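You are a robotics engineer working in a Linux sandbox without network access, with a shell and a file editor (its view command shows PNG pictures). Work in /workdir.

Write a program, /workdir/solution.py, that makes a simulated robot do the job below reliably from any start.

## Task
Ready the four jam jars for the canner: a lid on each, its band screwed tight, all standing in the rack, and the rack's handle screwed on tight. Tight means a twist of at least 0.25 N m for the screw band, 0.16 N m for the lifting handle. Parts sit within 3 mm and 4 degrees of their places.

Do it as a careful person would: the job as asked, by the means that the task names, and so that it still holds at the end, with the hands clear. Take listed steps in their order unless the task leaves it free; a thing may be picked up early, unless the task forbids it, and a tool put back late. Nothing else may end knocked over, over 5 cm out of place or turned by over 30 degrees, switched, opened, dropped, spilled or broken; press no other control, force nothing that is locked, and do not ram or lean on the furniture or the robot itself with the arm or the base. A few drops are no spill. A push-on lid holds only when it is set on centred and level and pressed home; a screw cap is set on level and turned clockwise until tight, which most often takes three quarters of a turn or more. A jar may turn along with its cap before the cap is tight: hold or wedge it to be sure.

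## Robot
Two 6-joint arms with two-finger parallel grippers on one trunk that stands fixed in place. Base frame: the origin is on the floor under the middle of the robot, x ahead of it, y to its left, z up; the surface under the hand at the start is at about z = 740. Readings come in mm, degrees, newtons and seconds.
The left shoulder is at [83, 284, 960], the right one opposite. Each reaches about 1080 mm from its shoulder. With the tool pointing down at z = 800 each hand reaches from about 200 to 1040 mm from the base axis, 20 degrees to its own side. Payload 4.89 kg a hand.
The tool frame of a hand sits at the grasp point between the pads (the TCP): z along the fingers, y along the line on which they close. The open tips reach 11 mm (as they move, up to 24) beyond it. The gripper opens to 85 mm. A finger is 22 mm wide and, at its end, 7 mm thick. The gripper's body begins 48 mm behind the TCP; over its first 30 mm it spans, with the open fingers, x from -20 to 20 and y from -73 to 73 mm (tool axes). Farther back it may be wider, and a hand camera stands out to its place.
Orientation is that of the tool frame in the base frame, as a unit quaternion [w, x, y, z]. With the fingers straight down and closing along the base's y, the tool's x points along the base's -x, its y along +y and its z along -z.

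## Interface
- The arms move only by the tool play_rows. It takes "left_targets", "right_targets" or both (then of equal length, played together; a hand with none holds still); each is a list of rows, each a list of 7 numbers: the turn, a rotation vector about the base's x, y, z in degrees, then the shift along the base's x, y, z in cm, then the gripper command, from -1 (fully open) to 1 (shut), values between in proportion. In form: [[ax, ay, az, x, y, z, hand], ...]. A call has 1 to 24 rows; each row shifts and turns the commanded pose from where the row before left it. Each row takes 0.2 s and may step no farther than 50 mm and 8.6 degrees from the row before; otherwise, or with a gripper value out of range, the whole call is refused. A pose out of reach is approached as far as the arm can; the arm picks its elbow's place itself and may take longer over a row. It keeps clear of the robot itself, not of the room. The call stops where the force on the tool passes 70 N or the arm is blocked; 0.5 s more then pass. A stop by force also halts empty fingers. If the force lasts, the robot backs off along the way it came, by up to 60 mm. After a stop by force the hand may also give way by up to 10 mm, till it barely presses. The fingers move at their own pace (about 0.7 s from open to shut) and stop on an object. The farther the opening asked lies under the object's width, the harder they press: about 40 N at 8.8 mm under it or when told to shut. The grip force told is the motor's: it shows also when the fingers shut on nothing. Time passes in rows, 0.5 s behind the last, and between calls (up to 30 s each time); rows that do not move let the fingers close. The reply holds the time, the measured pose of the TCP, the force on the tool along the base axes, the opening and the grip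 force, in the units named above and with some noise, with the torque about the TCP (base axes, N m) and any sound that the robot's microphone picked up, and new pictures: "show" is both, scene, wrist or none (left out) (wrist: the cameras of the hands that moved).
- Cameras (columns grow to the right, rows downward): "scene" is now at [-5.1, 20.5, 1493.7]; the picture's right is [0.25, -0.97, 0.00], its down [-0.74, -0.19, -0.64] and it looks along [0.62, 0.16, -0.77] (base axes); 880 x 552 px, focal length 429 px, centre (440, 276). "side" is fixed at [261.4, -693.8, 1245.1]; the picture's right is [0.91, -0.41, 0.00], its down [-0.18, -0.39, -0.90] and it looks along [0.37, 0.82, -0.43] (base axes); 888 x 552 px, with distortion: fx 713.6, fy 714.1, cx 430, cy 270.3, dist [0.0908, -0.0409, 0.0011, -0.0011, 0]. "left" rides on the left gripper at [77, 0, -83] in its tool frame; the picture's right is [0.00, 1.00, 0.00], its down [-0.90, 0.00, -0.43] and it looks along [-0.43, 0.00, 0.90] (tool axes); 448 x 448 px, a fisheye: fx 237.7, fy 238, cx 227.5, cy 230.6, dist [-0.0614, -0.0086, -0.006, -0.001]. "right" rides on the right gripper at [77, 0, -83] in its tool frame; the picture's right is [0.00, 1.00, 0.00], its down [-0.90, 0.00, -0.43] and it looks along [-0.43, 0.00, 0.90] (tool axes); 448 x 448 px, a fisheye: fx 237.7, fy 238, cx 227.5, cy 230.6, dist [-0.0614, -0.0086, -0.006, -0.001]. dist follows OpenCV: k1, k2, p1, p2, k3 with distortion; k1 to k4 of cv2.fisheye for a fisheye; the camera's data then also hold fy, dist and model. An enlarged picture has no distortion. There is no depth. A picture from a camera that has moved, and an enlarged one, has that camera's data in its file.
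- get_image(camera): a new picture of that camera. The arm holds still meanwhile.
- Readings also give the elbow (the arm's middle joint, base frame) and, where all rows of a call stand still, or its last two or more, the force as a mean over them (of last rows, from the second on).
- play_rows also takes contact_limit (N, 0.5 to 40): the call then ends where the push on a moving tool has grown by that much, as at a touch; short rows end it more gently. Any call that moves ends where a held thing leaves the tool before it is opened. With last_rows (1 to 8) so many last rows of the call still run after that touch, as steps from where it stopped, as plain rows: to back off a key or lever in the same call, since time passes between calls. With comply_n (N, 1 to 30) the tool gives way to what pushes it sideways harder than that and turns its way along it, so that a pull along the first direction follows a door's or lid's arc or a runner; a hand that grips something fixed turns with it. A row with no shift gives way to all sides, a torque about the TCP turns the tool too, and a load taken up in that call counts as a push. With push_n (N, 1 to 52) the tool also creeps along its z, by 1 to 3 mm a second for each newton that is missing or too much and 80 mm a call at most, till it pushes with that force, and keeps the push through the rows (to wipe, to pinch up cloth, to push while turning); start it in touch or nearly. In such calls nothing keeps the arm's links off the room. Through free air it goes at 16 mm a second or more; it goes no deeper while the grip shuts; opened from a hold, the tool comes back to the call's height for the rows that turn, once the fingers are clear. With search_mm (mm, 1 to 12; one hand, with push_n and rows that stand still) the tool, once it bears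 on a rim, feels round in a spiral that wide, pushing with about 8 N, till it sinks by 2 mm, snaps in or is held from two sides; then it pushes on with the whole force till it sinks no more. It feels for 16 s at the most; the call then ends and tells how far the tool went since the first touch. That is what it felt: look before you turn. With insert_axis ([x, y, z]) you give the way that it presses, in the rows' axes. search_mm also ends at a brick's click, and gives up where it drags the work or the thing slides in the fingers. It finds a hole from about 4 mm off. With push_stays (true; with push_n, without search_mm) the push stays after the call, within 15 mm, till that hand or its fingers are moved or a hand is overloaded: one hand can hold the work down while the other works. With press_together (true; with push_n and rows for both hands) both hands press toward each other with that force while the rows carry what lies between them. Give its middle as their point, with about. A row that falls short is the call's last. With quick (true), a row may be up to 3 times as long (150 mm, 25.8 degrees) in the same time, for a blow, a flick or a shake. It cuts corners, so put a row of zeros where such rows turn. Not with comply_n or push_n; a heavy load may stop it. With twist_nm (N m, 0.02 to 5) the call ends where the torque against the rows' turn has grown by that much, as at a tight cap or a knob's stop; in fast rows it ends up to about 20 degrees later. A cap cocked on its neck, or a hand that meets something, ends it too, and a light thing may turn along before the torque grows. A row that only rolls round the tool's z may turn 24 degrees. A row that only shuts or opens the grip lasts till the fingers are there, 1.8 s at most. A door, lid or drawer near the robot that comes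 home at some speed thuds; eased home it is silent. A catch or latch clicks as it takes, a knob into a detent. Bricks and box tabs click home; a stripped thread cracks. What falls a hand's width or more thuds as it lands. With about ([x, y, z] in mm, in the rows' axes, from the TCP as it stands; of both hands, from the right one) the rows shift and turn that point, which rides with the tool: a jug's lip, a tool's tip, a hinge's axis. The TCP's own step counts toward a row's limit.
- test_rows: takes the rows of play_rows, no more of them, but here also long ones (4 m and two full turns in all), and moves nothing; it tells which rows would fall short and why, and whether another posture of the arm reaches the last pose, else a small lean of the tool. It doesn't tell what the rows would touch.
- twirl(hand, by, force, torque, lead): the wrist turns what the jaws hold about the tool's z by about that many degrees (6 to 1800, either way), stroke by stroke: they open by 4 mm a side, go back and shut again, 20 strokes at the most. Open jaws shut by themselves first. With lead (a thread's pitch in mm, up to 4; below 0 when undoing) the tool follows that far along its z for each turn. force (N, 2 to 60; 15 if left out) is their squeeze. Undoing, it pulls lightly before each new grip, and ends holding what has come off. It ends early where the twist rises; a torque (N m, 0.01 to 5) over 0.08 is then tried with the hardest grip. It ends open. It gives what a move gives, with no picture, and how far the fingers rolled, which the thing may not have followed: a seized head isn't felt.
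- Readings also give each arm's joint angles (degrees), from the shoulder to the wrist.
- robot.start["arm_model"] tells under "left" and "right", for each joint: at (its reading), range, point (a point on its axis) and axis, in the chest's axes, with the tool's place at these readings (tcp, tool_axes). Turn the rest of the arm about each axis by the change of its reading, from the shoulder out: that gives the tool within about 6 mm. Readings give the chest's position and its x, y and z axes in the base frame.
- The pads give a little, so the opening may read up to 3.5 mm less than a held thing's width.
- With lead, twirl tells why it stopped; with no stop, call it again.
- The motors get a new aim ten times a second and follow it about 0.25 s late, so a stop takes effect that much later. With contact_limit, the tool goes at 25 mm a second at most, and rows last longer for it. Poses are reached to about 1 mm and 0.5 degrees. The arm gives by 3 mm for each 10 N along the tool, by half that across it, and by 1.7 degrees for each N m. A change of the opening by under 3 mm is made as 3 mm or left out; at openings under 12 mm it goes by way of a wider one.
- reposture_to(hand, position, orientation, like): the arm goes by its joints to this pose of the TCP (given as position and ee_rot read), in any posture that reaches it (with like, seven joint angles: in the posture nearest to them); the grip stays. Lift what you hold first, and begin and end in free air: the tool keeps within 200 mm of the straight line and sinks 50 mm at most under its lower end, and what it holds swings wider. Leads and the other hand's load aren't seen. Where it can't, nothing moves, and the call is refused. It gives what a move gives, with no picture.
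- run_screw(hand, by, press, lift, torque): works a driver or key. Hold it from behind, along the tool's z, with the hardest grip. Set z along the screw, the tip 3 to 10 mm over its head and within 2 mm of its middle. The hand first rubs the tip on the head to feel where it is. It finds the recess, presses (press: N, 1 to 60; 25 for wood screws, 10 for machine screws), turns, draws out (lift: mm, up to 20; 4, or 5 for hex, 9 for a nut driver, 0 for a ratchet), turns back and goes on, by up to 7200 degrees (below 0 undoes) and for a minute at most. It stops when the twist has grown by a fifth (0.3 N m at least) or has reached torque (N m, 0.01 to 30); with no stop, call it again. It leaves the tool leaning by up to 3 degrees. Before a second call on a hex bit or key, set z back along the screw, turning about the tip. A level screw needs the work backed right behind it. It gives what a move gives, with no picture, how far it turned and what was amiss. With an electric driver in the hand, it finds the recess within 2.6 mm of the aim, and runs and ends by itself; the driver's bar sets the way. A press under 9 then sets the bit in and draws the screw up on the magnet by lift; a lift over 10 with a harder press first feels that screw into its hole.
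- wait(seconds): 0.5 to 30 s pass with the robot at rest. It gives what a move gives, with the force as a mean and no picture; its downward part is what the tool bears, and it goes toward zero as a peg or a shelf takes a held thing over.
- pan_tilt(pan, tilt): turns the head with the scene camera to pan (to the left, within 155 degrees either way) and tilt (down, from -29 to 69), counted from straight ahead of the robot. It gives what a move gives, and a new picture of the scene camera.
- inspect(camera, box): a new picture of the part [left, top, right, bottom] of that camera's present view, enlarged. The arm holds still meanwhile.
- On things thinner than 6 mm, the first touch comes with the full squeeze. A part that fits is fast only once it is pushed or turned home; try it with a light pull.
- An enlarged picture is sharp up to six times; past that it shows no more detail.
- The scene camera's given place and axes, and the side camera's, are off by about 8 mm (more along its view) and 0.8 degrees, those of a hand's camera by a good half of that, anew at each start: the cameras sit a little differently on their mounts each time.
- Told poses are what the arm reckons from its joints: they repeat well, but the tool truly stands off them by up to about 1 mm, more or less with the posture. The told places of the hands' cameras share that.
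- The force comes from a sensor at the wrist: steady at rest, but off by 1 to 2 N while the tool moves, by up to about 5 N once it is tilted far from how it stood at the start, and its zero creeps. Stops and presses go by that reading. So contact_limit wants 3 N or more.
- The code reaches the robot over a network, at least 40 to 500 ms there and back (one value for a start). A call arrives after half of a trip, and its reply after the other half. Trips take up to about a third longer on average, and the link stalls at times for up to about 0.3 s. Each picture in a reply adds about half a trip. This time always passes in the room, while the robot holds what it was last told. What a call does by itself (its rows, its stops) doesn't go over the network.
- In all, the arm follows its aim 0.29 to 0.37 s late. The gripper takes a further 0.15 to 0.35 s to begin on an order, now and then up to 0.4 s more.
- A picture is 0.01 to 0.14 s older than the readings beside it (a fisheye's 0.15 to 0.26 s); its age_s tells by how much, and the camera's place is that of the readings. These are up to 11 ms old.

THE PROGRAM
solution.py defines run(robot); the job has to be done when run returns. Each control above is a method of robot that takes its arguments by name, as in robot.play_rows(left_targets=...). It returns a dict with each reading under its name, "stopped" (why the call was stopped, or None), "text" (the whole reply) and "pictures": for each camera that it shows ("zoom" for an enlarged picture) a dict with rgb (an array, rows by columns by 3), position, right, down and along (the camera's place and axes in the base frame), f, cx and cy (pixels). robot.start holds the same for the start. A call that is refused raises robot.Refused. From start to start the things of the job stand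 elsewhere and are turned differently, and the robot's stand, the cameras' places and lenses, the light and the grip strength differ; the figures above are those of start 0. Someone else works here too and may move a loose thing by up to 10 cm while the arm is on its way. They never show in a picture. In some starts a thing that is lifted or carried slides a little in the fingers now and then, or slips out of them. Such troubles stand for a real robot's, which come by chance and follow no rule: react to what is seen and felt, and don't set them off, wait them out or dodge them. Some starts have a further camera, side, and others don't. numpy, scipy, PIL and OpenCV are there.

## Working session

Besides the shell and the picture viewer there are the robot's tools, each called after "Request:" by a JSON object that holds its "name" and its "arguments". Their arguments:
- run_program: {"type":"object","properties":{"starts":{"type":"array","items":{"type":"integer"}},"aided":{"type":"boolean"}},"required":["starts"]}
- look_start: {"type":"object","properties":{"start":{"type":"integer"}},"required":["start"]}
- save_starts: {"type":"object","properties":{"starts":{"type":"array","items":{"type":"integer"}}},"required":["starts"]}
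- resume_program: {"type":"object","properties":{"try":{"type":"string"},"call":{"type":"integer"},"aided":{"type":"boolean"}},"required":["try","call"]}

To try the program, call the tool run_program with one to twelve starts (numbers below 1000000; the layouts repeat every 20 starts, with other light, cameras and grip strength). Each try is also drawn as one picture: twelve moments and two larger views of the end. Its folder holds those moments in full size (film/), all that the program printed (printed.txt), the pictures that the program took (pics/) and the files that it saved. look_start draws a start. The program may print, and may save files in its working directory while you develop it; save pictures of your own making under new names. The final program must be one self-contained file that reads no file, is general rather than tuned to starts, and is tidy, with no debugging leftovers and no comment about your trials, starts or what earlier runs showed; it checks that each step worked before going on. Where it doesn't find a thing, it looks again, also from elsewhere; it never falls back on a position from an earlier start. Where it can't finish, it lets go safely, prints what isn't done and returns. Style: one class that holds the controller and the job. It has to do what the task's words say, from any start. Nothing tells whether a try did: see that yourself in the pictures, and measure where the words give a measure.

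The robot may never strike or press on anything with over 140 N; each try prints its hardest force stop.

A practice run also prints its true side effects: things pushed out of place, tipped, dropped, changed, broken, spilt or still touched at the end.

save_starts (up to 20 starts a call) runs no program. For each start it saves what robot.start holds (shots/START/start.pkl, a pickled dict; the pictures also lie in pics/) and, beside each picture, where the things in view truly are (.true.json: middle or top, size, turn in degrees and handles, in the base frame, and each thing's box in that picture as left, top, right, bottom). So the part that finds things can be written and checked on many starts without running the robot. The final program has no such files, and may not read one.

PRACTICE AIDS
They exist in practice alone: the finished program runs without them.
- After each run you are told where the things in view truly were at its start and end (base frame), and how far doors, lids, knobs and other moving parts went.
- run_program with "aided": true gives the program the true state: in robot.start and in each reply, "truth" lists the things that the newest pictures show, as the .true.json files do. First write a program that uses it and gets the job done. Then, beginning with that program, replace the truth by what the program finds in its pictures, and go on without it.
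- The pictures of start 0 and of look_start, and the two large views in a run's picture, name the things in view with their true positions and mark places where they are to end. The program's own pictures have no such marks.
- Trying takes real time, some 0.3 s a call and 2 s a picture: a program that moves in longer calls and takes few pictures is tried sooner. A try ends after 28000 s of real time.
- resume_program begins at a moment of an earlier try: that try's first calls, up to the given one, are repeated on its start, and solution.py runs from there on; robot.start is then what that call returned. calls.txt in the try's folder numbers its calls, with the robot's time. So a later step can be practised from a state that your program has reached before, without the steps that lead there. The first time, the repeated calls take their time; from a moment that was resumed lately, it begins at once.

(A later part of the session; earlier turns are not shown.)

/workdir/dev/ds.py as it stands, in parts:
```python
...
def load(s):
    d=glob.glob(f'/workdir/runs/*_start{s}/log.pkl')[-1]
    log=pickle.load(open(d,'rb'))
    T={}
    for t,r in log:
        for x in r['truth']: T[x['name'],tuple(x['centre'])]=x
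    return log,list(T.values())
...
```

```bash
cd /workdir; cat dev/base.py; cat dev/e6.py; cat dev/e7.py; cat dev/e8.py
```

```text
import numpy as np, cv2, json
np.set_printoptions(suppress=True,precision=2)
from scipy.spatial.transform import Rotation as Rot
DOWN=np.diag([-1.,1,-1])
def rz(a): return Rot.from_euler('z',a,degrees=True).as_matrix()
def down(yaw): return rz(yaw)@DOWN
class B:
    def __init__(s,robot):
        s.r=robot; s.st=dict(robot.start); s.g={'left':-1,'right':-1}
        for h in s.g:
            if s.st[h+'_grasp_force']>5: s.g[h]=1
        s.cmd={h:s.pose(h) for h in s.g}
    def pose(s,h):
        q=s.st[h+'_ee_rot']; return np.array(s.st[h+'_position']),Rot.from_quat([q[1],q[2],q[3],q[0]]).as_matrix()
    def call(s,name,**k):
        r=getattr(s.r,name)(**k); s.st.update(r); s.last=r; return r
    def show(s,h,tag=''):
        r=s.st; p,R=s.pose(h)
        yaw=np.degrees(np.arctan2(-R[1,0],-R[0,0]))
        extra=[l for l in s.last['text'].split('\n') if not l.startswith(('left_','right_','clock','chest','head'))]
        print(tag,h,'t',r['clock'],'p',p,'yaw %.1f tilt %.1f'%(yaw,np.degrees(np.arccos(min(1,-R[2,2])))),'F',r[h+'_wrist_force'],'M',r[h+'_moment'],'w',r[h+'_grip_width'],'gf',r[h+'_grasp_force'],[e[:150] for e in extra if 'joints allow' not in e])
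    def rows(s,h,rows,**k):
        r=s.call('play_rows',**{h+'_targets':[[float(v) for v in r] for r in rows]},**k)
        p,R=s.cmd[h]
        for w in rows: p=p+10*np.array(w[3:6]); R=Rot.from_rotvec(w[:3],degrees=True).as_matrix()@R
        s.cmd[h]=s.pose(h) if (r['stopped'] or 'push_n' in k or 'comply_n' in k) else (p,R)
        return r
    def move(s,h,p=None,R=None,step=40,turn=8,**k):
        p0,R0=s.cmd[h]
        p=p0 if p is None else np.array(p,float); R=R0 if R is None else R
        rv=Rot.from_matrix(R@R0.T).as_rotvec(degrees=True); d=p-p0
        n=int(max(1,np.ceil(np.linalg.norm(d)/step),np.ceil(np.linalg.norm(rv)/turn)))
        rows=[[*(rv/n),*(d/n/10),s.g[h]]]*n
        for i in range(0,n,24):
            r=s.rows(h,rows[i:i+24],**k)
            if r['stopped']: break
        return r
    def grip(s,h,w):
        s.g[h]=float(np.clip(1-2*w/85,-1,1))
        return s.rows(h,[[0,0,0,0,0,0,s.g[h]]])
    def truth(s,names=None,near=None):
        r=s.call('get_image',camera='scene')
        T=r['truth']
        for t in T:
            if near is None or np.linalg.norm(np.array(t['centre'][:2])-near[:2])<130:
                print('      ',*[v for k,v in t.items() if k not in('size',)])
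        return T
    def zoom(s,cam,X,rad):
        p=s.st.get('_cam_'+cam) or s.call('get_image',camera=cam)['pictures'][cam]
        if cam in('side','scene'): s.st['_cam_'+cam]=p
        d=np.array(X)-p['position']; v=np.array([d@p['right'],d@p['down'],d@p['along']])
        if p.get('model')=='fisheye':
            u=cv2.fisheye.projectPoints(v.reshape(1,1,3),np.zeros(3),np.zeros(3),np.array([[p['f'],0,p['cx']],[0,p['fy'],p['cy']],[0,0,1]]),np.array(p['dist']))[0].ravel()
        else: u=np.array([p['cx'],p['cy']])+p['f']*v[:2]/v[2]
        k=rad*p['f']/np.linalg.norm(d); H,W=p['rgb'].shape[:2]
        return s.call('inspect',camera=cam,box=[int(max(0,u[0]-k)),int(max(0,u[1]-k)),int(min(W,u[0]+k)),int(min(H,u[1]+k))])
def side(az,elev):
    z=np.array([np.cos(np.radians(az))*np.cos(np.radians(elev)),np.sin(np.radians(az))*np.cos(np.radians(elev)),-np.sin(np.radians(elev))])
    y=np.cross(z,[0,0,1.]); y/=np.linalg.norm(y); y=y
    x=np.cross(y,z)
    if x[2]<0: x,y=-x,-y
    return np.stack([x,y,z],1)
def run(robot):
    b=B(robot); L='left'; R='right'; S=np.array([330.,0])
    def tr():
        T=b.call('get_image',camera='scene')['truth']
        print('      ',[(t['name'][-4:],t['centre'],t['yaw'],t.get('tilt')) for t in T if np.linalg.norm(np.array(t['centre'][:2])-S)<70])
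    b.g[R]=1-2*70/85; S=np.array([328.7,0.])
    b.move(R,[*S,833]); b.show(R,'up')
    H=side(-100,20); P=np.array([*S,778])-8*H[:,2]
    b.move(L,[380,250,950],down(80)); b.show(L,'pre')
    b.move(L,P-80*H[:,2]+[0,0,60],H); b.show(L,'pre'); print(b.st['left_joint angles'])
    b.move(L,P-80*H[:,2]); b.move(L,P,step=15); b.show(L,'at'); print(b.st['left_joint angles'])
    b.grip(L,0); b.show(L,'hold'); b.grip(R,0); b.show(R,'grip')
    b.zoom('scene',[*S,830],200)
    b.zoom('left',[*S,800],60)
    tr()
    for i in range(22):
        r=b.rows(R,[[0,0,-1,0,0,0,1]]*3); print(i,'yaw %.1f'%np.degrees(np.arctan2(-b.pose(R)[1][1,0],-b.pose(R)[1][0,0])),r['right_moment'][2],r['left_moment'][2],r['right_wrist_force'],r['stopped'],[l for l in r['text'].split('\n') if 'sound' in l or 'hear' in l or 'crack' in l])
        if r['stopped']: break
        if i%4==3: tr()
def run(robot):
    b=B(robot); L='left'; R='right'; S=np.array([683.,73])
    def tr():
        T=b.call('get_image',camera='scene')['truth']
        print('      ',[(t['name'][-4:],t['centre'],t['yaw'],t.get('tilt')) for t in T if np.linalg.norm(np.array(t['centre'][:2])-S)<70])
    b.move(L,[450,400,1000],down(0))
    # gripper shape, seen along x and y of the tool by the side camera
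    P=np.array([480,-220,1000.]); d=P+[0,0,70]-robot.start['pictures']['side']['position']; az=np.degrees(np.arctan2(d[1],d[0]))
    el=np.degrees(np.arctan2(-d[2],np.hypot(d[0],d[1])))
    T=Rot.from_rotvec(el*np.array([-np.sin(np.radians(az)),np.cos(np.radians(az)),0]),degrees=True).as_matrix()
    for k,(yaw,w) in enumerate(((az,85),(az,45),(az-90,45))):
        b.move(R,P,T@down(yaw)); b.grip(R,w); b.show(R,'shape'); print(b.st['right_ee_rot']); b.zoom('side',P-80*(T@down(yaw))[:,2],125)
    b.grip(R,60)
    b.move(R,[686,-305,960],down(0)); b.zoom(R,[686,-305,830],70)
    b.move(R,[686,-305,876]); b.grip(R,0); b.show(R,'grip')
    b.move(R,[686,-305,925]); b.move(R,[*S,925],down(90)); b.move(R,[*S,915],down(170)); b.zoom(R,[*S,830],70); b.zoom('side',[*S,780],40); tr()
    b.move(R,[*S,875],contact_limit=6); b.show(R,'down'); tr()
    for j in range(6):
        for i in range(3):
            r=b.rows(R,[[0,0,-10,0,0,0,1]]*9,push_n=8,twist_nm=0.1); b.show(R,'turn'); tr()
            if r['stopped']: break
        if r['stopped']: break
        p=b.pose(R)[0]
        b.grip(R,45); b.rows(R,[[0,0,22.5,0,0,.025,b.g[R]]]*12); b.show(R,'back'); b.grip(R,0); b.show(R,'grip')
    for i in range(8):
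        r=b.rows(R,[[0,0,-1,0,0,0,1]]*3,push_n=15); b.show(R,'tight')
        if i%2: tr()
    b.zoom('side',[*S,780],40)
def both(b,tl,tr,**k):
    D={}
    for h,t in (('left',tl),('right',tr)):
        p0,R0=b.cmd[h]; D[h]=(np.array(t[0],float)-p0,Rot.from_matrix(t[1]@R0.T).as_rotvec(degrees=True))
    n=int(max(1,*[max(np.ceil(np.linalg.norm(d)/45),np.ceil(np.linalg.norm(r)/8.4)) for d,r in D.values()]))
    rows={h+'_targets':[[*map(float,D[h][1]/n),*map(float,D[h][0]/n/10),-1.]]*n+[[0,0,0,0,0,0,-1.]]*2 for h in D}
    r=b.call('play_rows',**rows,**k)
    b.cmd={'left':(np.array(tl[0],float),tl[1]),'right':(np.array(tr[0],float),tr[1])}
    return r
def run(robot):
    import pickle
    b=B(robot); log=[]; rng=np.random.default_rng(1)
    def rec(tag,r):
        log.append((tag,{k:v for k,v in r.items()}))
        if r['stopped']: print(tag,r['stopped'][:80])
    def tl(yaw,t): return rz(yaw)@Rot.from_euler('y',t,degrees=True).as_matrix()@DOWN
    for x,yl,yr,z,yaw,t in [(520,430,-170,1030,0,0),(520,430,-170,1030,-110,0),(760,470,-130,1080,-110,0),(760,470,-130,1080,0,0),(760,470,-130,1080,110,0),(600,330,-260,1000,110,0),(520,430,-170,1030,110,0)]:
        r=both(b,([x,yl,z],tl(yaw,t)),([x,yr,z],tl(yaw,t)),show='wrist'); rec('survey',r)
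    both(b,([450,450,1030],down(0)),([450,-350,1030],down(0)))
    T={}
    for t,r in log:
        for x in r['truth']: T[x['name'],tuple(x['centre'])]=x
    T=list(T.values()); lids=sorted([t for t in T if t['name']=='jar lid'],key=lambda t:-t['centre'][1]+t['centre'][0])
    base={'left':np.array([60,420.]),'right':np.array([60,-420.])}
    def look(h,t,z,yaw,rad,tag):
        c=np.array(t['centre']); d=c[:2]-base[h]; n=np.linalg.norm(d); p=base[h]+d*min(1,860/n)
        hd=np.degrees(np.arctan2(d[1],d[0]))+(9 if h=='left' else -9)
        b.move(h,[*p,z],down(hd+yaw),step=48)
        r=b.rows(h,[[0,0,0,0,0,0,-1]],show='wrist'); r['thing']=t; r['hand']=h; b.st['_cam_'+h]=r['pictures'][h]
        r['pictures']['zoom']=b.zoom(h,c,rad)['pictures']['zoom']; rec(tag,r)
    for h in base:
        for t in T:
            rad={'jam jar':62,'screw band':48,'lifting handle':75,'canning rack':120}.get(t['name'])
            if rad and (t['centre'][1]>60)==(h=='left'): look(h,t,960 if 'handle' in t['name'] else 915,rng.uniform(-35,35),rad,'look')
        for yaw in (-110,0,110): look(h,lids[0],900,yaw,45,'calib')
        b.move(h,[450,450 if h=='left' else -350,1030],down(0))
    pickle.dump(log,open('log.pkl','wb'))
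```

```bash
cd /workdir; cat dev/c11.py dev/c12.py dev/c10.py; python3 - <<'E'
import pickle,glob,json
d=pickle.load(open('shots/0/start.pkl','rb'))
print(d.keys())
print(json.dumps(d['arm_model'])[:2500])
E
ls shots/0 shots/0/pics; cat shots/0/pics/*scene.true.json | head -c 2500
```

```text
exec(open('/workdir/dev/lib.py').read())
ims=[]; RES={}
def tilt(th): return angle_between(th.axis,UP)
def crop(v,th):
    im=draw(v,th,3); u=(project(v,th.centre)*3).astype(int); im=np.pad(im,((150,150),(150,150),(0,0)))
    u=np.clip(u,0,1343); return im[u[1]:u[1]+300,u[0]:u[0]+300]
for s in STARTS:
    log,T=load(s); V=survey_views(log,FIX[s]); room=map_room(V); print(s); RES[s]=[]
    for name,k in KIND.items():
        o=[]; t0=time.time()
        H=[h for h in sightings(k,V,*ROOM) if room.table[tuple(((h.centre[:2]-ROOM[0])/CELL).astype(int))]]
        for hnt in H[:{'lid':4,'rack':1,'handle':4}.get(k,5)]:
            th=recognise(hnt,V)
            t=min((t for t in T if t['name']==name),key=lambda t:level_distance(th.centre,t['centre']))
            d=th.centre-t['centre']
            if level_distance(d,0*d)>60: o.append('FALSE %.2f'%th.score); continue
            RES[s].append(th)
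            if k=='rack': o.append('%.2f %s yaw %.1f'%(th.score,d[:2].round(1),(np.degrees(np.arctan2(th.axis[1],th.axis[0]))-t['yaw']+45)%90-45)); continue
            bad=np.linalg.norm(d)>4 or abs(tilt(th)-t['tilt'])>5
            o.append('%.2f [%.0f %.0f %.0f] %d/%d%s|'%(th.score,*d,tilt(th),t['tilt'],' BAD'*int(bad)))
            if t['tilt']>25 or bad: ims.append(crop(best_views(V,th.centre,40,1)[0],th))
        print('   %.0fs'%(time.time()-t0),k,*o)
pickle.dump(RES,open('/workdir/tmp/res.pkl','wb'))
save(ims[:24],6)
exec(open('/workdir/dev/lib.py').read())
RES=pickle.load(open('/workdir/tmp/res.pkl','rb')); ims=[]
def tilt(th): return angle_between(th.axis,UP)
for kind in sys.argv[1:]:
  for s in STARTS:
    log,T=load(s); o=[]
    for t,r in log:
        if t=='look' and KIND[r['thing']['name']]==kind:
            h=r['hand']; v=mk(r,h,fix=FIX[s]); z=mk(r,h,'zoom',FIX[s],v.wood); t=r['thing']
            g=min((x for x in RES[s] if x.kind==kind),key=lambda x:level_distance(x.centre,t['centre']))
            a=search(g,[z],any_way(g),4,.5); b=snap(a,[z],any_way(a),(1.5,1,.7))
            L=pose(kind,[*g.centre[:2],t['foot_top_z'][0]+lowest(kind,UP) if t['tilt']<1 else 744.5+lowest(kind,UP)])
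            c=search(L,[z],SHIFT,4,.5); d=snap(c,[z],SHIFT,(1.5,1,.7))
            o.append('%d/%.0f/%.0f z%.0f s%.2f %.2f L%.2f %.2f z%.0f|'%(t['tilt'],tilt(a),tilt(b),b.centre[2]-t['centre'][2],a.score,b.score,c.score-a.score,d.score-b.score,d.centre[2]-t['centre'][2]))
            if abs(tilt(b)-t['tilt'])>3 or t['tilt']>25: ims.append(cv2.resize(draw(z,b),(360,360),interpolation=cv2.INTER_AREA))
    print(s,kind,*o)
save(ims[:20],5)
exec(open('/workdir/dev/lib.py').read())
ims=[]
for s in STARTS:
    log,T=load(s); V=survey_views(log,FIX[s]); t0=time.time()
    room=map_room(V); t1=time.time()
    im=np.dstack([room.wood*120,room.bare*80+(room.height==749)*80,ramp(room.height,750,1100)*255]).astype(np.uint8)[::-1,::-1].copy()
    print(s,'%.1f'%(t1-t0))
    for name,k in KIND.items():
        o=[]
        for hnt in sightings(k,V,*ROOM)[:7]:
            c=tuple(((hnt.centre[:2]-ROOM[0])/CELL).astype(int))
            if not room.table[c]: continue
            d=min(level_distance(hnt.centre,t['centre']) for t in T if t['name']==name)
            o.append('%.2f(%d)'%(hnt.score,d))
            cv2.circle(im,(im.shape[1]-1-c[1],im.shape[0]-1-c[0]),4,(255,255,255) if d<60 else (0,255,255),1)
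        print('   ',k,*o)
    ims.append(im)
save(ims,4)
dict_keys(['stopped', 'text', 'clock', 'left_position', 'left_ee_rot', 'left_wrist_force', 'left_moment', 'left_grip_width', 'left_grasp_force', 'left_joint angles', 'left_elbow', 'right_position', 'right_ee_rot', 'right_wrist_force', 'right_moment', 'right_grip_width', 'right_grasp_force', 'right_joint angles', 'right_elbow', 'chest position', 'chest axes', 'head pan, tilt', 'pictures', 'arm_model'])
{"left": {"at": [-9.47, 5.12, 0.0, 93.33, 98.47, 90.0, -9.45], "range": [[-170.0, 170.0], [-95.0, 112.0], [0.0, 0.0], [2.0, 164.0], [-66.0, 273.0], [-170.0, 170.0], [-175.0, 175.0]], "point": [[60.0, 420.0, 0.0], [82.7, 283.9, 0.0], [82.7, 283.9, 0.0], [98.5, 419.3, 423.3], [481.0, 483.1, 365.7], [501.9, 357.8, 365.7], [600.6, 374.3, 265.8]], "axis": [[0.0, 0.0, -1.0], [-0.1645, 0.9864, 0.0], [0.0, 0.0, 0.0], [-0.1645, 0.9864, 0.0], [0.1645, -0.9864, 0.0], [0.9864, 0.1645, 0.0004], [-0.0004, -0.0001, 1.0]], "slides": [false, false, false, false, false, false, false], "tcp": [600.6, 374.3, 123.7], "tool_axes": [[-1.0, -0.0004, -0.0004], [-0.0004, 1.0, 0.0001], [0.0004, 0.0001, -1.0]]}, "right": {"at": [14.3, 5.13, 0.0, 92.58, 97.71, 90.02, 14.28], "range": [[-170.0, 170.0], [-95.0, 112.0], [0.0, 0.0], [2.0, 164.0], [-66.0, 273.0], [-170.0, 170.0], [-175.0, 175.0]], "point": [[60.0, -420.0, 0.0], [25.9, -286.3, 0.0], [25.9, -286.3, 0.0], [95.1, -403.8, 423.3], [471.5, -307.9, 370.7], [440.2, -184.8, 370.7], [537.1, -160.2, 270.7]], "axis": [[0.0, 0.0, 1.0], [-0.247, 0.969, 0.0], [0.0, 0.0, 0.0], [-0.247, 0.969, 0.0], [0.247, -0.969, 0.0], [-0.969, -0.247, 0.0001], [0.0, -0.0004, -1.0]], "slides": [false, false, false, false, false, false, false], "tcp": [537.1, -160.2, 128.6], "tool_axes": [[-1.0, -0.0002, 0.0], [-0.0002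, 1.0, -0.0004], [0.0, -0.0004, -1.0]]}}
shots/0:
pics
start.pkl

shots/0/pics:
000_left.json
000_left.png
000_left.true.json
000_right.json
000_right.png
000_right.true.json
000_scene.json
000_scene.png
000_scene.true.json
000_side.json
000_side.png
000_side.true.json
{"time_s": 0.0, "things": [{"name": "canning rack", "centre": [683.0, 73.0, 756.0], "size": [170.0, 170.0, 33.0], "yaw": 179.0, "tilt": 0, "foot_top_z": [740.0, 773.0], "box": [454, 229, 540, 301]}, {"name": "jam jar", "centre": [479.0, 579.0, 790.0], "size": [56.0, 56.0, 82.0], "yaw": -28.0, "tilt": 0, "foot_top_z": [749.0, 831.0], "box": [232, 256, 270, 298]}, {"name": "jar lid", "centre": [532.0, -135.0, 766.0], "size": [49.0, 49.0, 10.0], "yaw": -90.0, "tilt": 0, "foot_top_z": [761.0, 771.0], "box": [578, 321, 604, 343]}, {"name": "jam jar", "centre": [749.0, 424.0, 790.0], "size": [56.0, 56.0, 82.0], "yaw": 97.0, "tilt": 0, "foot_top_z": [749.0, 831.0], "box": [352, 190, 377, 227]}, {"name": "jar lid", "centre": [532.0, -225.0, 766.0], "size": [49.0, 49.0, 10.0], "yaw": -90.0, "tilt": 0, "foot_top_z": [761.0, 771.0], "box": [625, 330, 653, 353]}, {"name": "jam jar", "centre": [491.0, 266.0, 790.0], "size": [56.0, 56.0, 82.0], "yaw": -162.0, "tilt": 0, "foot_top_z": [749.0, 831.0], "box": [375, 280, 405, 323]}, {"name": "jar lid", "centre": [622.0, -135.0, 766.0], "size": [49.0, 49.0, 10.0], "yaw": -90.0, "tilt": 0, "foot_top_z": [761.0, 771.0], "box": [580, 287, 605, 307]}, {"name": "jam jar", "centre": [724.0, 549.0, 790.0], "size": [56.0, 56.0, 82.0], "yaw": 29.0, "tilt": 0, "foot_top_z": [749.0, 831.0], "box": [300, 188, 328, 226]}, {"name": "jar lid", "centre": [622.0, -225.0, 766.0], "size": [49.0, 49.0, 10.0], "yaw": -90.0, "tilt": 0, "foot_top_z": [761.0, 771.0], "box": [625, 295, 650, 315]}, {"name":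 "screw band", "centre": [554.0, 418.0, 758.0], "size": [57.0, 57.0, 18.0], "yaw": 82.0, "tilt": 0, "foot_top_z": [749.0, 767.0], "box": [324, 263, 351, 287]}, {"name": "screw band", "centre": [684.0, 221.0, 756.0], "size": [57.0, 57.0, 18.0], "yaw": 45.0, "tilt": 13, "foot_top_z": [737.0, 774.0], "box": [425, 239, 449, 262]}, {"name": "screw band", "centre": [455.0, -173.0, 757.0], "size": [57.0, 57.0, 18.0], "yaw": -5.0, "tilt": 16, "foot_top_z": [739.0, 774.0], "box": [592, 357, 626, 390]}, {"name": "screw band", "centre": [706.0, -185.0, 758.0], "size": [57.0, 57.0, 18.0], "yaw": 53.0, "tilt": 0, "foot_top_z": [749.0, 767.0], "box": [602, 263, 630, 287]}, {"name": "lifting handle", "centre": [686.0, -305.0, 810.0], "size": [32.0, 32.0, 123.0], "yaw": -122.0, "tilt": 0, "foot_top_z": [749.0, 872.0], "box": [667, 251, 706, 298]}, {"name": "jar board", "centre": [617.0, 407.0, 744.0], "size": [345.0, 320.0, 9.0], "yaw": -91.0, "tilt": 0, "foot_top
```

View /workdir/start0/pics/000_scene.png

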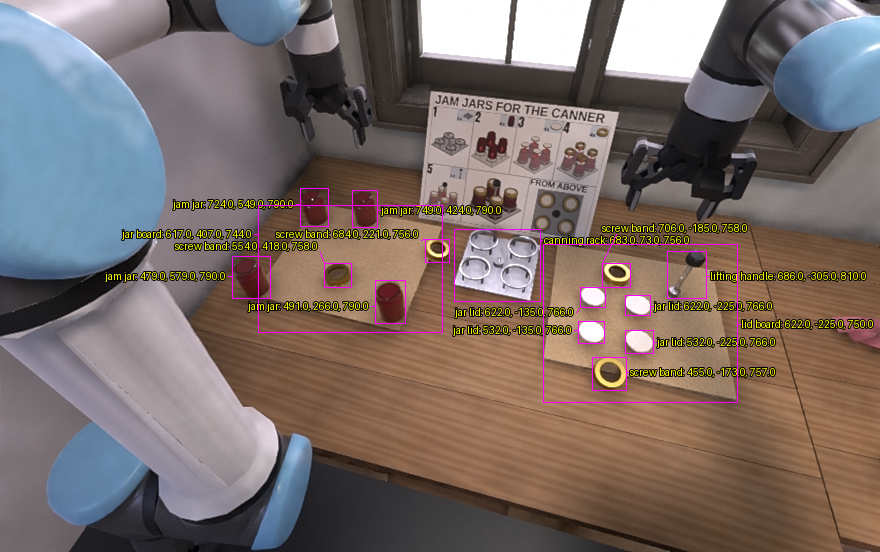

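```bash
cd /workdir; cat > dev/lay.py <<'E'
import json,glob,numpy as np,cv2
def truth(s):
    T={}
    for f in glob.glob(f'/workdir/shots/{s}/pics/*.true.json'):
        for x in json.load(open(f))['things']: T[x['name'],tuple(x['centre'])]=x
    return list(T.values())
if __name__=='__main__':
    ims=[]
    for s in range(20):
        im=np.full((300,380,3),255,np.uint8); k=.25
        P=lambda c:(int((950-c[1])*k),int((1250-c[0])*k))
        T=truth(s)
        for t in sorted(T,key=lambda t:-t['size'][0]):
            c=t['centre']; n=t['name']
            if t['size'][0]>100 or 'board' in n:
                a=np.radians(t['yaw']); R=np.array([[np.cos(a),-np.sin(a)],[np.sin(a),np.cos(a)]])
                q=[P(c[:2]+R@(np.array(e)*t['size'][:2]/2)) for e in((1,1),(1,-1),(-1,-1),(-1,1))]
                cv2.polylines(im,[np.array(q)],True,(100,100,100),1)
            else:
                col={'jam jar':(0,0,200),'jar lid':(180,180,180),'screw band':(0,190,230),'lifting handle':(0,0,0)}.get(n,(0,255,0))
                cv2.circle(im,P(c),int(t['size'][0]/2*k),col,-1)
                if t.get('tilt',0)>3: cv2.putText(im,str(t['tilt']),P(c),0,.35,(200,0,0))
        for y in(420,-420): cv2.circle(im,P((60,y)),int(918*k),(0,160,0),1); cv2.circle(im,P((60,y)),4,(0,160,0),-1)
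        cv2.putText(im,str(s),(5,15),0,.6,(0,0,0)); cv2.rectangle(im,(0,0),(379,299),(0,0,0),1); ims.append(im)
    cv2.imwrite('/workdir/tmp/a.png',np.vstack([np.hstack(ims[i:i+5]) for i in range(0,20,5)]))
    print({t['name'] for s in range(20) for t in truth(s)})
E
python3 dev/lay.py
```

```text
{'jam jar', 'jar board', 'lid board', 'lifting handle', 'screw band', 'jar lid', 'canning rack'}
```

View /workdir/tmp/a.png

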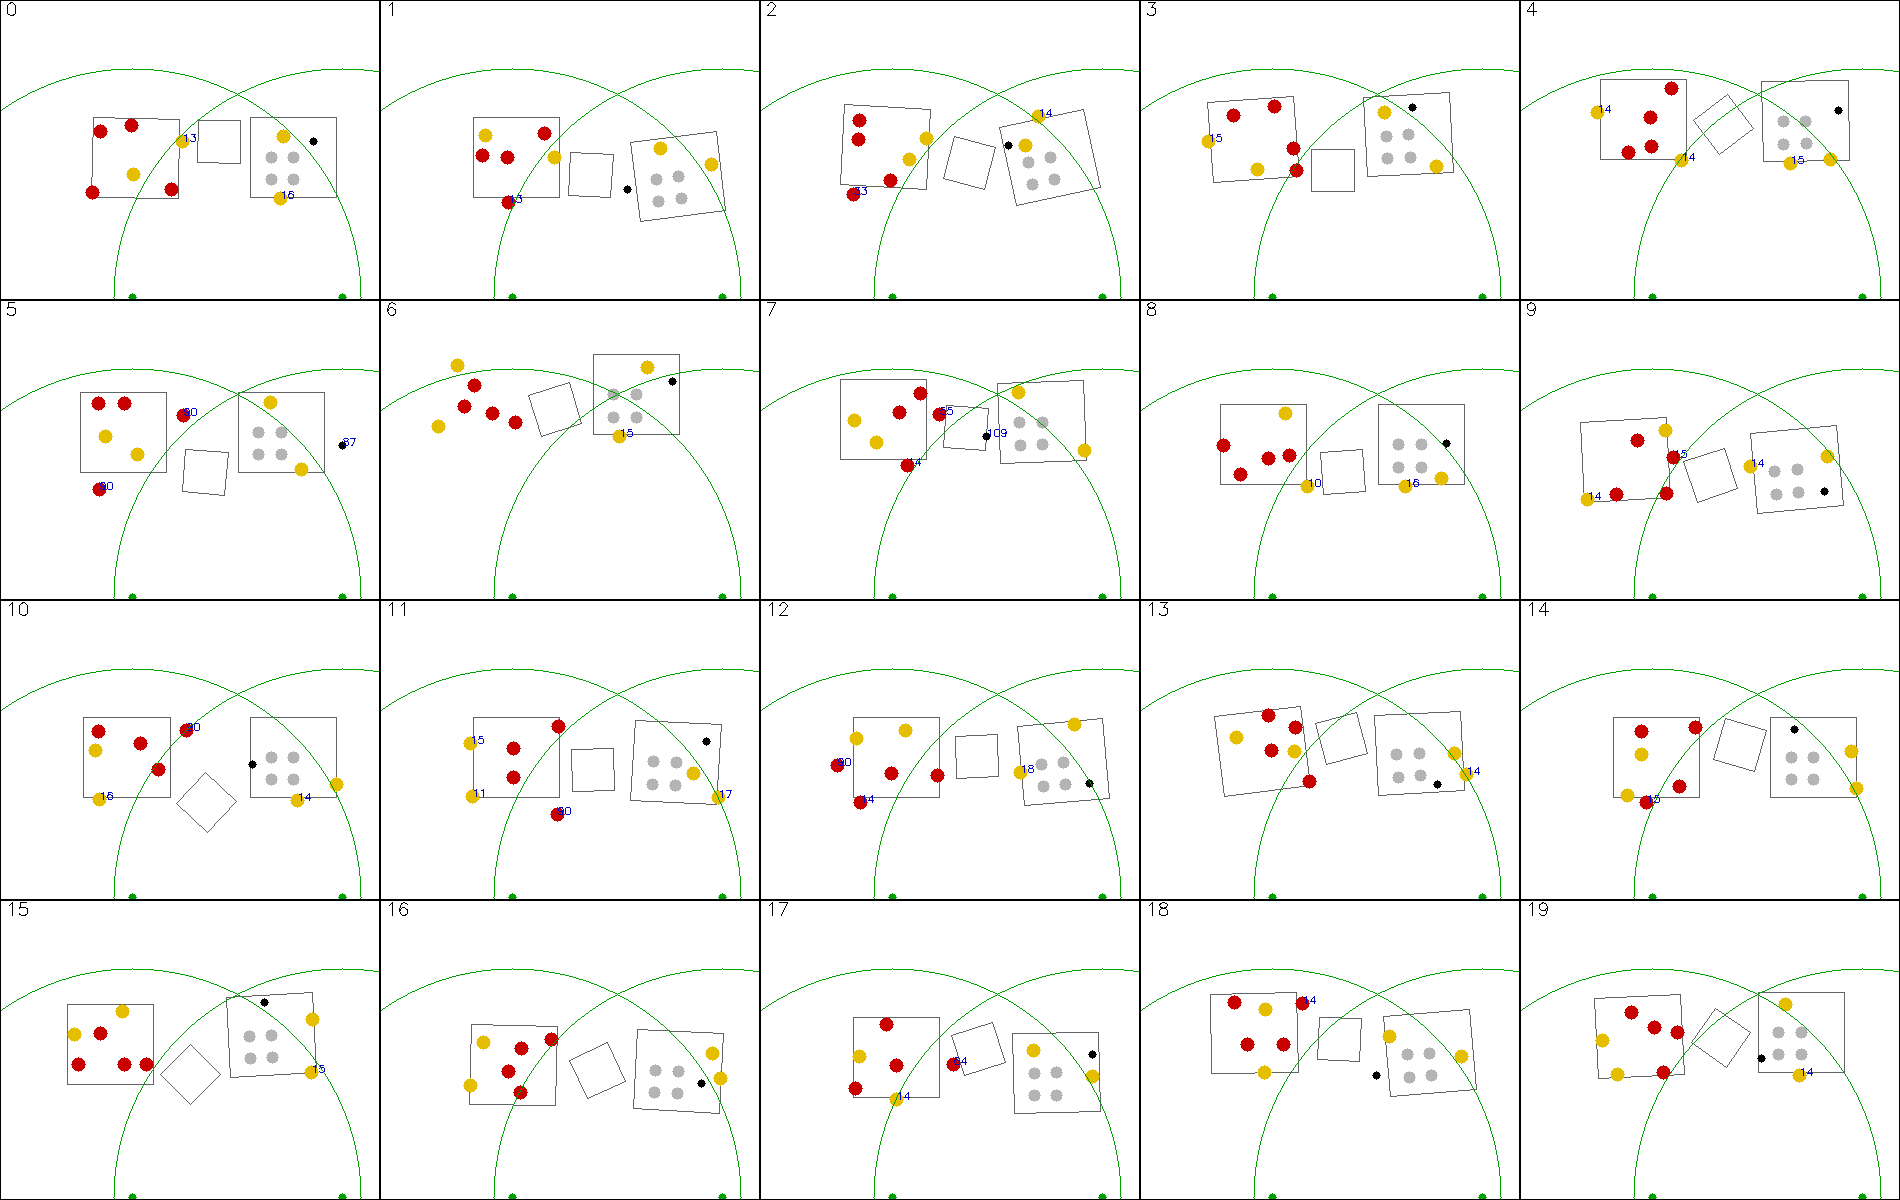

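```bash
cd /workdir; ls runs | head -40; for d in runs/007* runs/008* runs/009*; do echo == $d; cut -c1-210 $d/printed.txt | grep -v "^ *\[(" | tail -32; done | cut -c1-200 | head -120
```

```text
002_start0
003_start0
004_start0
005_start0
006_start0
006_start5
006_start6
006_start7
007_start0
008_start0
009_start0
010_start101
010_start102
010_start105
010_start106
010_start107
010_start109
010_start110
010_start111
010_start112
010_start117
010_start118
010_start123
== runs/007_start0
set left t 15.3 p [330.    1.3 801.4] yaw -0.0 tilt 0.0 F [-0.3, -0.2, -1.9] M [0.03, -0.1, 0.02] w 56.0 gf 38.8 ["stopped in row 1 (left hand): the force on the tool changed by as much as was asked; 
lid right t 29.6 p [ 532.4 -134.7  787.2] yaw 45.1 tilt 0.3 F [-0.4, 0.4, -0.1] M [-0.05, -0.08, 0.01] w 48.0 gf 19.6 []
lid down right t 36.8 p [330.    1.1 843. ] yaw 45.1 tilt 0.3 F [0.3, 0.0, -0.3] M [-0.02, -0.01, 0.01] w 48.0 gf 19.3 ["stopped in row 1 (right hand): the force on the tool changed by as much as was 
band down right t 59.8 p [ 3.306e+02 -5.000e-01  8.389e+02] yaw 169.9 tilt 0.3 F [0.2, 0.3, 1.6] M [0.04, -0.04, -0.02] w 56.3 gf 39.5 ["stopped in row 1 (right hand): the force on the tool changed by
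turn right t 65.2 p [ 3.308e+02 -7.000e-01  8.359e+02] yaw -100.0 tilt 0.2 F [-0.9, -1.7, 8.3] M [-0.02, 0.15, 0.03] w 56.3 gf 39.5 []
open right t 67.9 p [ 3.307e+02 -7.000e-01  8.359e+02] yaw -100.1 tilt 0.2 F [0.6, -0.3, 0.2] M [0.03, 0.09, -0.01] w 66.6 gf 0.0 []
turn right t 79.9 p [3.292e+02 5.000e-01 8.304e+02] yaw -100.0 tilt 0.2 F [-3.2, 1.2, 7.3] M [0.02, 0.04, 0.03] w 56.3 gf 39.7 []
open right t 82.6 p [3.291e+02 6.000e-01 8.304e+02] yaw -100.1 tilt 0.3 F [-0.3, 0.1, -0.9] M [-0.02, -0.08, 0.0] w 66.6 gf 0.0 []
turn right t 95.8 p [3.316e+02 3.000e-01 8.268e+02] yaw 50.2 tilt 0.3 F [-0.4, -1.1, 10.5] M [-0.01, -0.16, 0.08] w 56.0 gf 39.3 []
ready right t 100.9 p [ 3.287e+02 -5.000e-01  8.226e+02] yaw 94.9 tilt 0.2 F [0.0, -0.1, -0.4] M [0.0, 0.0, -0.01] w 70.1 gf 0.2 []
pre left t 104.5 p [380.3 248.6 950.2] yaw -99.8 tilt 0.2 F [-0.6, 0.3, -0.5] M [-0.06, -0.07, 0.01] w 85.1 gf 0.0 []
pre left t 107.3 p [366.9 186.  919.4] yaw -152.3 tilt 37.3 F [0.6, -0.3, -0.3] M [0.03, 0.03, -0.01] w 85.1 gf 0.0 ["left hand out of reach, approached as far as the arm can: row 9 (row 9: the arm wo
[2.6, -18.5, 0.0, 159.2, 172.3, 69.3, -148.9]
at left t 111.0 p [353.8 111.7 890.2] yaw -152.2 tilt 37.1 F [0.4, -1.2, -0.4] M [0.12, -0.01, 0.05] w 85.1 gf 0.0 []
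[22.1, 1.7, 0.0, 155.1, 192.8, 80.2, -132.1]
hold left t 113.3 p [353.8 111.9 890.3] yaw -152.2 tilt 37.2 F [0.4, -1.1, -0.3] M [0.13, 0.0, 0.05] w 0.0 gf 23.5 []
grip right t 115.7 p [ 3.288e+02 -5.000e-01  8.230e+02] yaw 94.8 tilt 0.2 F [0.2, -0.3, 0.0] M [0.01, 0.01, -0.02] w 55.7 gf 39.2 []
== runs/008_start0
up right t 102.1 p [328.6  -0.6 832.9] yaw 94.8 tilt 0.2 F [-0.4, 0.4, -0.6] M [-0.06, -0.08, -0.01] w 70.1 gf 0.0 []
pre left t 105.4 p [380.2 250.2 950. ] yaw 80.3 tilt 0.2 F [-0.3, 0.0, -0.8] M [-0.01, -0.02, 0.01] w 85.1 gf 0.1 []
pre left t 108.3 p [343.2  81.7 867.9] yaw 79.2 tilt 69.8 F [1.1, -3.4, 1.4] M [0.35, -0.03, -0.22] w 85.1 gf 0.0 []
[-3.4, 13.2, 0.0, 146.8, 127.5, 24.2, 54.8]
at left t 112.0 p [329.2   7.8 780.9] yaw 80.1 tilt 69.9 F [0.8, -3.6, 1.5] M [0.37, -0.04, -0.17] w 85.1 gf 0.0 []
[9.6, 46.8, 0.0, 144.1, 189.8, 20.1, 88.9]
hold left t 114.6 p [329.4   8.2 781.2] yaw 79.9 tilt 70.1 F [0.7, -4.3, 4.8] M [0.38, -0.04, -0.22] w 55.7 gf 39.8 []
grip right t 116.8 p [328.4  -0.5 833.1] yaw 94.9 tilt 0.4 F [-2.4, -0.6, -0.5] M [-0.02, 0.04, 0.02] w 56.3 gf 39.6 []
0 yaw 92.4 0.33 -0.44 [-3.0, -1.7, -0.6] None []
1 yaw 89.5 0.45 -0.53 [-3.1, -1.3, -0.9] None []
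2 yaw 87.0 0.66 -0.74 [-4.5, -2.7, 0.8] None []
3 yaw 84.4 0.86 -0.98 [-3.8, -2.1, -0.6] None []
4 yaw 81.8 0.98 -1.12 [-4.6, -4.5, 1.4] None []
5 yaw 79.0 1.22 -1.3 [-6.5, -2.4, 0.5] None []
6 yaw 75.6 1.1 -1.19 [-2.9, -0.6, 0.2] None []
7 yaw 73.0 1.24 -1.34 [-4.5, 1.8, -0.6] None []
8 yaw 70.2 1.33 -1.42 [-4.4, 0.5, -0.5] None []
9 yaw 66.9 1.09 -1.31 [-6.2, -1.6, 0.7] None []
10 yaw 63.5 0.84 -1.08 [-3.7, -1.1, -0.5] None []
11 yaw 60.3 0.74 -0.93 [-4.0, 1.5, -0.4] None []
12 yaw 56.9 0.6 -0.78 [-4.4, 2.4, -0.3] None []
13 yaw 53.7 0.37 -0.55 [-5.3, 1.9, -0.2] None []
14 yaw 51.1 0.78 -0.85 [-4.5, 1.8, 0.1] None []
15 yaw 48.8 1.13 -1.17 [-4.7, 1.0, -0.2] None []
16 yaw 46.3 1.35 -1.43 [-6.8, 1.5, -0.6] None []
17 yaw 42.8 1.12 -1.27 [-5.2, 2.0, -0.2] None []
18 yaw 39.6 0.94 -1.12 [-4.3, 2.8, -0.1] None []
19 yaw 36.4 0.77 -1.0 [-5.7, 2.6, -1.1] None []
20 yaw 33.0 0.68 -0.88 [-3.7, 2.7, -0.3] None []
21 yaw 29.5 0.38 -0.6 [-5.2, 5.2, -0.1] None []
== runs/009_start0
shape right t 10.0 p [ 480.2 -220.  1000.3] yaw 65.0 tilt 18.5 F [-1.9, -0.8, 0.4] M [0.11, -0.28, 0.05] w 45.1 gf 0.0 []
[-0.135, -0.53, 0.832, -0.087]
shape right t 15.4 p [ 480.  -219.8 1000.2] yaw -24.9 tilt 18.6 F [-1.5, -1.0, 0.3] M [0.13, -0.22, 0.01] w 45.1 gf 0.0 []
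[-0.033, 0.213, 0.964, -0.158]
grip right t 24.7 p [ 686.2 -305.   876.4] yaw 0.0 tilt 0.3 F [-0.3, -0.2, 0.2] M [0.01, -0.04, 0.01] w 31.7 gf 40.0 []
down right t 37.5 p [683.2  73.4 891.4] yaw 169.8 tilt 0.3 F [-2.5, -1.2, -1.0] M [0.0, -0.01, -0.01] w 31.7 gf 39.9 ["stopped in row 2 (right hand): the force on the tool changed by as much as was as
turn right t 41.4 p [683.2  73.5 890.9] yaw 80.0 tilt 0.2 F [-0.8, 2.4, 6.3] M [-0.15, 0.11, 0.05] w 31.7 gf 39.7 []
turn right t 44.9 p [683.4  73.2 890.7] yaw -9.9 tilt 0.1 F [-1.9, -0.8, 8.0] M [-0.09, 0.01, 0.03] w 31.7 gf 39.9 []
turn right t 48.3 p [683.1  73.  890.4] yaw -99.9 tilt 0.2 F [-1.8, -0.6, 5.8] M [-0.07, 0.04, 0.02] w 31.7 gf 39.7 []
back right t 54.4 p [684.   73.2 889.1] yaw 170.2 tilt 0.1 F [-0.3, -0.7, 0.0] M [0.09, -0.06, 0.0] w 45.1 gf 0.0 []
grip right t 56.7 p [684.1  73.2 889.1] yaw 170.1 tilt 0.2 F [-0.4, -0.5, 0.0] M [0.04, -0.09, -0.01] w 31.7 gf 39.8 []
turn right t 59.5 p [683.2  72.9 888.7] yaw 80.0 tilt 0.2 F [-4.7, -2.2, 7.9] M [-0.05, 0.0, 0.04] w 31.7 gf 39.9 []
turn right t 62.9 p [682.6  73.4 888.4] yaw -10.0 tilt 0.2 F [-4.6, 0.4, 7.3] M [-0.07, 0.02, 0.01] w 31.7 gf 39.3 []
turn right t 66.2 p [683.5  74.1 888.4] yaw -100.1 tilt 0.1 F [-1.1, 2.1, 9.1] M [-0.17, 0.11, 0.04] w 31.7 gf 39.7 []
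back right t 72.4 p [683.6  73.2 886.2] yaw 170.1 tilt 0.3 F [0.1, 0.1, -0.2] M [-0.03, 0.0, 0.0] w 45.1 gf 0.1 []
grip right t 74.8 p [683.6  73.3 886.4] yaw 170.0 tilt 0.3 F [0.3, 1.1, 0.2] M [0.0, -0.01, -0.01] w 31.4 gf 40.1 []
turn right t 77.6 p [683.3  73.1 886.1] yaw 80.2 tilt 0.3 F [-1.8, -0.6, 7.4] M [-0.05, 0.0, 0.02] w 31.4 gf 39.4 []
turn right t 81.1 p [683.   73.6 885.8] yaw -9.9 tilt 0.2 F [-4.8, -1.7, 7.2] M [-0.07, 0.0, 0.02] w 31.4 gf 39.7 []
turn right t 84.6 p [683.3  73.8 885.5] yaw -100.0 tilt 0.1 F [-1.2, 1.6, 6.4] M [0.0, 0.08, 0.02] w 31.4 gf 40.1 []
back right t 90.8 p [683.6  72.8 883.5] yaw 170.1 tilt 0.3 F [0.3, -0.1, -0.8] M [0.01, 0.02, -0.01] w 45.1 gf 0.1 []
grip right t 93.3 p [683.7  73.2 883.8] yaw 169.9 tilt 0.2 F [0.6, 0.3, -0.5] M [-0.02, 0.04, -0.01] w 31.4 gf 39.7 []
turn right t 96.1 p [683.2  72.8 883.5] yaw 80.0 tilt 0.2 F [-2.2, -1.8, 9.1] M [-0.06, 0.17, 0.03] w 31.4 gf 40.0 []
turn right t 99.6 p [682.9  73.7 883.2] yaw -9.9 tilt 0.2 F [-5.2, -0.6, 7.3] M [0.03, 0.09, 0.01] w 31.4 gf 40.3 []
turn right t 102.9 p [683.2  74.1 883. ] yaw -82.0 tilt 0.3 F [-0.2, -0.1, 0.2] M [0.08, -0.01, -0.17] w 31.4 gf 40.5 ['stopped in row 9 (right hand): the torque grew by the amount asked; the commande
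tight right t 105.0 p [683.3  74.2 882.9] yaw -84.1 tilt 0.3 F [-2.5, -2.9, 18.4] M [0.0, 0.29, 0.19] w 31.4 gf 40.1 []
tight right t 106.6 p [683.4  74.2 882.9] yaw -87.1 tilt 0.3 F [-2.5, -2.4, 15.2] M [-0.03, 0.13, 0.22] w 31.4 gf 39.9 []
tight right t 108.8 p [683.4  74.2 882.9] yaw -90.2 tilt 0.3 F [-2.2, -2.3, 14.9] M [-0.03, 0.21, 0.24] w 31.4 gf 40.2 []
tight right t 110.5 p [683.4  74.2 882.9] yaw -92.9 tilt 0.3 F [-2.6, -1.8, 15.0] M [-0.11, 0.13, 0.26] w 31.4 gf 40.2 []
tight right t 112.7 p [683.6  74.  882.7] yaw -95.9 tilt 0.2 F [-2.3, -2.0, 14.7] M [-0.07, 0.16, 0.28] w 31.4 gf 39.9 []
tight right t 114.3 p [683.6  74.  882.7] yaw -98.9 tilt 0.2 F [-2.2, -2.1, 15.1] M [-0.07, 0.17, 0.27] w 31.4 gf 39.5 []
tight right t 116.6 p [683.6  74.1 882.4] yaw -101.6 tilt 0.3 F [-2.1, -2.5, 14.3] M [-0.02, 0.17, 0.54] w 31.7 gf 39.9 []
tight right t 118.4 p [683.6  74.5 882.2] yaw -104.4 tilt 0.4 F [-2.1, 0.0, 15.1] M [-0.09, 0.13, 0.59] w 31.7 gf 39.7 []
```

```bash
cd /workdir; grep -h "stopped in" runs/00[79]*/printed.txt | cut -c150-420 | head -4; grep -m3 -i "stop" runs/009_start0/calls.txt | cut -c1-600; python3 - <<'E'
import pickle
log=pickle.load(open('runs/010_start101/log.pkl','rb'))
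t,r=[x for x in log if x[0]=='look'][0]
print(r['text']); z=r['pictures']['zoom']; print({k:(v.shape if k=='rgb' else v) for k,v in z.items()})
E
cat dev/e5.py | head -40
```

```text
force on the tool changed by as much as was asked; the commanded pose now lies on the row's line, as far along as th"]
): the force on the tool changed by as much as was asked; the commanded pose now lies on the row's line, as far along as t"]
ow 1 (right hand): the force on the tool changed by as much as was asked; the commanded pose now lies on the row's line, as far along as t"]
 the force on the tool changed by as much as was asked; the commanded pose now lies on the row's line, as far along as t"]
clock: 30.4
left_position: [549.2, 106.4, 915.0]
left_ee_rot: [0.001, 0.197, 0.98, -0.001]
left_wrist_force: [0.0, 0.4, 0.0]
left_mean force: [-0.22, 0.57, -0.15]
left_moment: [-0.07, 0.02, 0.01]
left_grip_width: 85.2
left_grasp_force: 0.1
left_joint angles: [19.3, 18.1, 0.0, 103.8, 122.0, 89.9, -3.5]
left_elbow: [182.0, 370.1, 1363.9]
right_position: [449.7, -350.4, 1030.1]
right_ee_rot: [-0.001, 0.0, 1.0, 0.002]
right_wrist_force: [0.6, 0.4, 0.2]
right_mean force: [0.38, 0.52, 0.44]
right_moment: [-0.09, 0.1, 0.02]
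right_grip_width: 85.2
right_grasp_force: 0.0
right_joint angles: [-9.8, -14.5, 0.0, 119.2, 104.6, 89.9, -9.7]
right_elbow: [-44.1, -395.2, 1370.9]
left joints allow a turn about the tool's z of: [170.0, -170.0]
chest position: [-0.2, 0.1, 960.1]
chest axes: [[1.0, 0.0, 0.0], [0.0, 1.0, 0.0], [0.0, 0.0, 1.0]]
head pan, tilt: [2.2, 52.8]
{'position': array([478.4, 136.8, 997.7]), 'right': array([ 3.872e-01,  9.220e-01, -9.000e-04]), 'down': array([ 0.8319, -0.3489,  0.4316]), 'along': array([ 0.3975, -0.1678, -0.9021]), 'f': 347.9, 'cx': 223.8, 'cy': 301.1, 'age_s': 0.205, 'rgb': (448, 448, 3)}
def side(az,elev):
    z=np.array([np.cos(np.radians(az))*np.cos(np.radians(elev)),np.sin(np.radians(az))*np.cos(np.radians(elev)),-np.sin(np.radians(elev))])
    y=np.cross(z,[0,0,1.]); y/=np.linalg.norm(y); y=y
    x=np.cross(y,z)
    if x[2]<0: x,y=-x,-y
    return np.stack([x,y,z],1)
def run(robot):
    b=B(robot); L='left'; R='right'; S=np.array([330.,0])
    def tr():
        T=b.call('get_image',camera='scene')['truth']
        print('      ',[(t['name'][-4:],t['centre'],t['yaw'],t.get('tilt')) for t in T if np.linalg.norm(np.array(t['centre'][:2])-S)<70])
    b.move(R,[450,-300,1000],down(0))
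    b.move(L,[491,266,900],down(0))
    b.move(L,[491,266,808]); b.grip(L,0)
    b.move(L,[491,266,850]); b.move(L,[*S,850]); b.move(L,[*S,806]); b.move(L,[*S,790],contact_limit=8); b.show(L,'set')
    b.grip(L,85); b.move(L,[*S,900]); b.move(L,[400,380,950])
    b.move(R,[532,-135,850],down(45)); b.grip(R,65); b.move(R,[532,-135,787]); b.grip(R,42); b.show(R,'lid')
    b.move(R,[532,-135,870]); b.move(R,[*S,870]); b.move(R,[*S,853]); b.move(R,[*S,835],contact_limit=5); b.show(R,'lid down'); tr()
    b.grip(R,65); b.move(R,[*S,900]); b.grip(R,75)
    b.move(R,[706,-185,900],down(0)); b.move(R,[706,-185,771]); b.grip(R,0); b.move(R,[706,-185,880])
    b.move(R,[*S,880],down(90)); b.move(R,[*S,850],down(170)); b.move(R,[*S,825],contact_limit=8); b.show(R,'band down'); tr()
    for i in range(2):
        r=b.rows(R,[[0,0,-15,0,0,0,1]]*18,push_n=10,twist_nm=0.15); b.show(R,'turn'); tr()
        z=b.pose(R)[0][2]
        b.grip(R,66); b.show(R,'open')
        b.move(R,[*S,z]); b.rows(R,[[0,0,22.5,0,0,0,b.g[R]]]*12); b.grip(R,0)
    r=b.rows(R,[[0,0,-8,0,0,0,1]]*15,push_n=10,twist_nm=0.15); b.show(R,'turn'); tr()
    z=b.pose(R)[0][2]
    b.grip(R,70); b.move(R,[*S,z+0],down(95)); b.show(R,'ready')
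    H=side(-100,20); P=np.array([*S,778])-8*H[:,2]
    b.move(L,[380,250,950],down(-100)); b.show(L,'pre')
    b.move(L,P-80*H[:,2]+[0,0,60],H); b.show(L,'pre'); print(b.st['left_joint angles'])
    b.move(L,P-80*H[:,2]); b.move(L,P,step=15); b.show(L,'at'); print(b.st['left_joint angles'])
    b.grip(L,0); b.show(L,'hold'); b.grip(R,0); b.show(R,'grip')
    b.zoom('scene',[*S,830],200)
```

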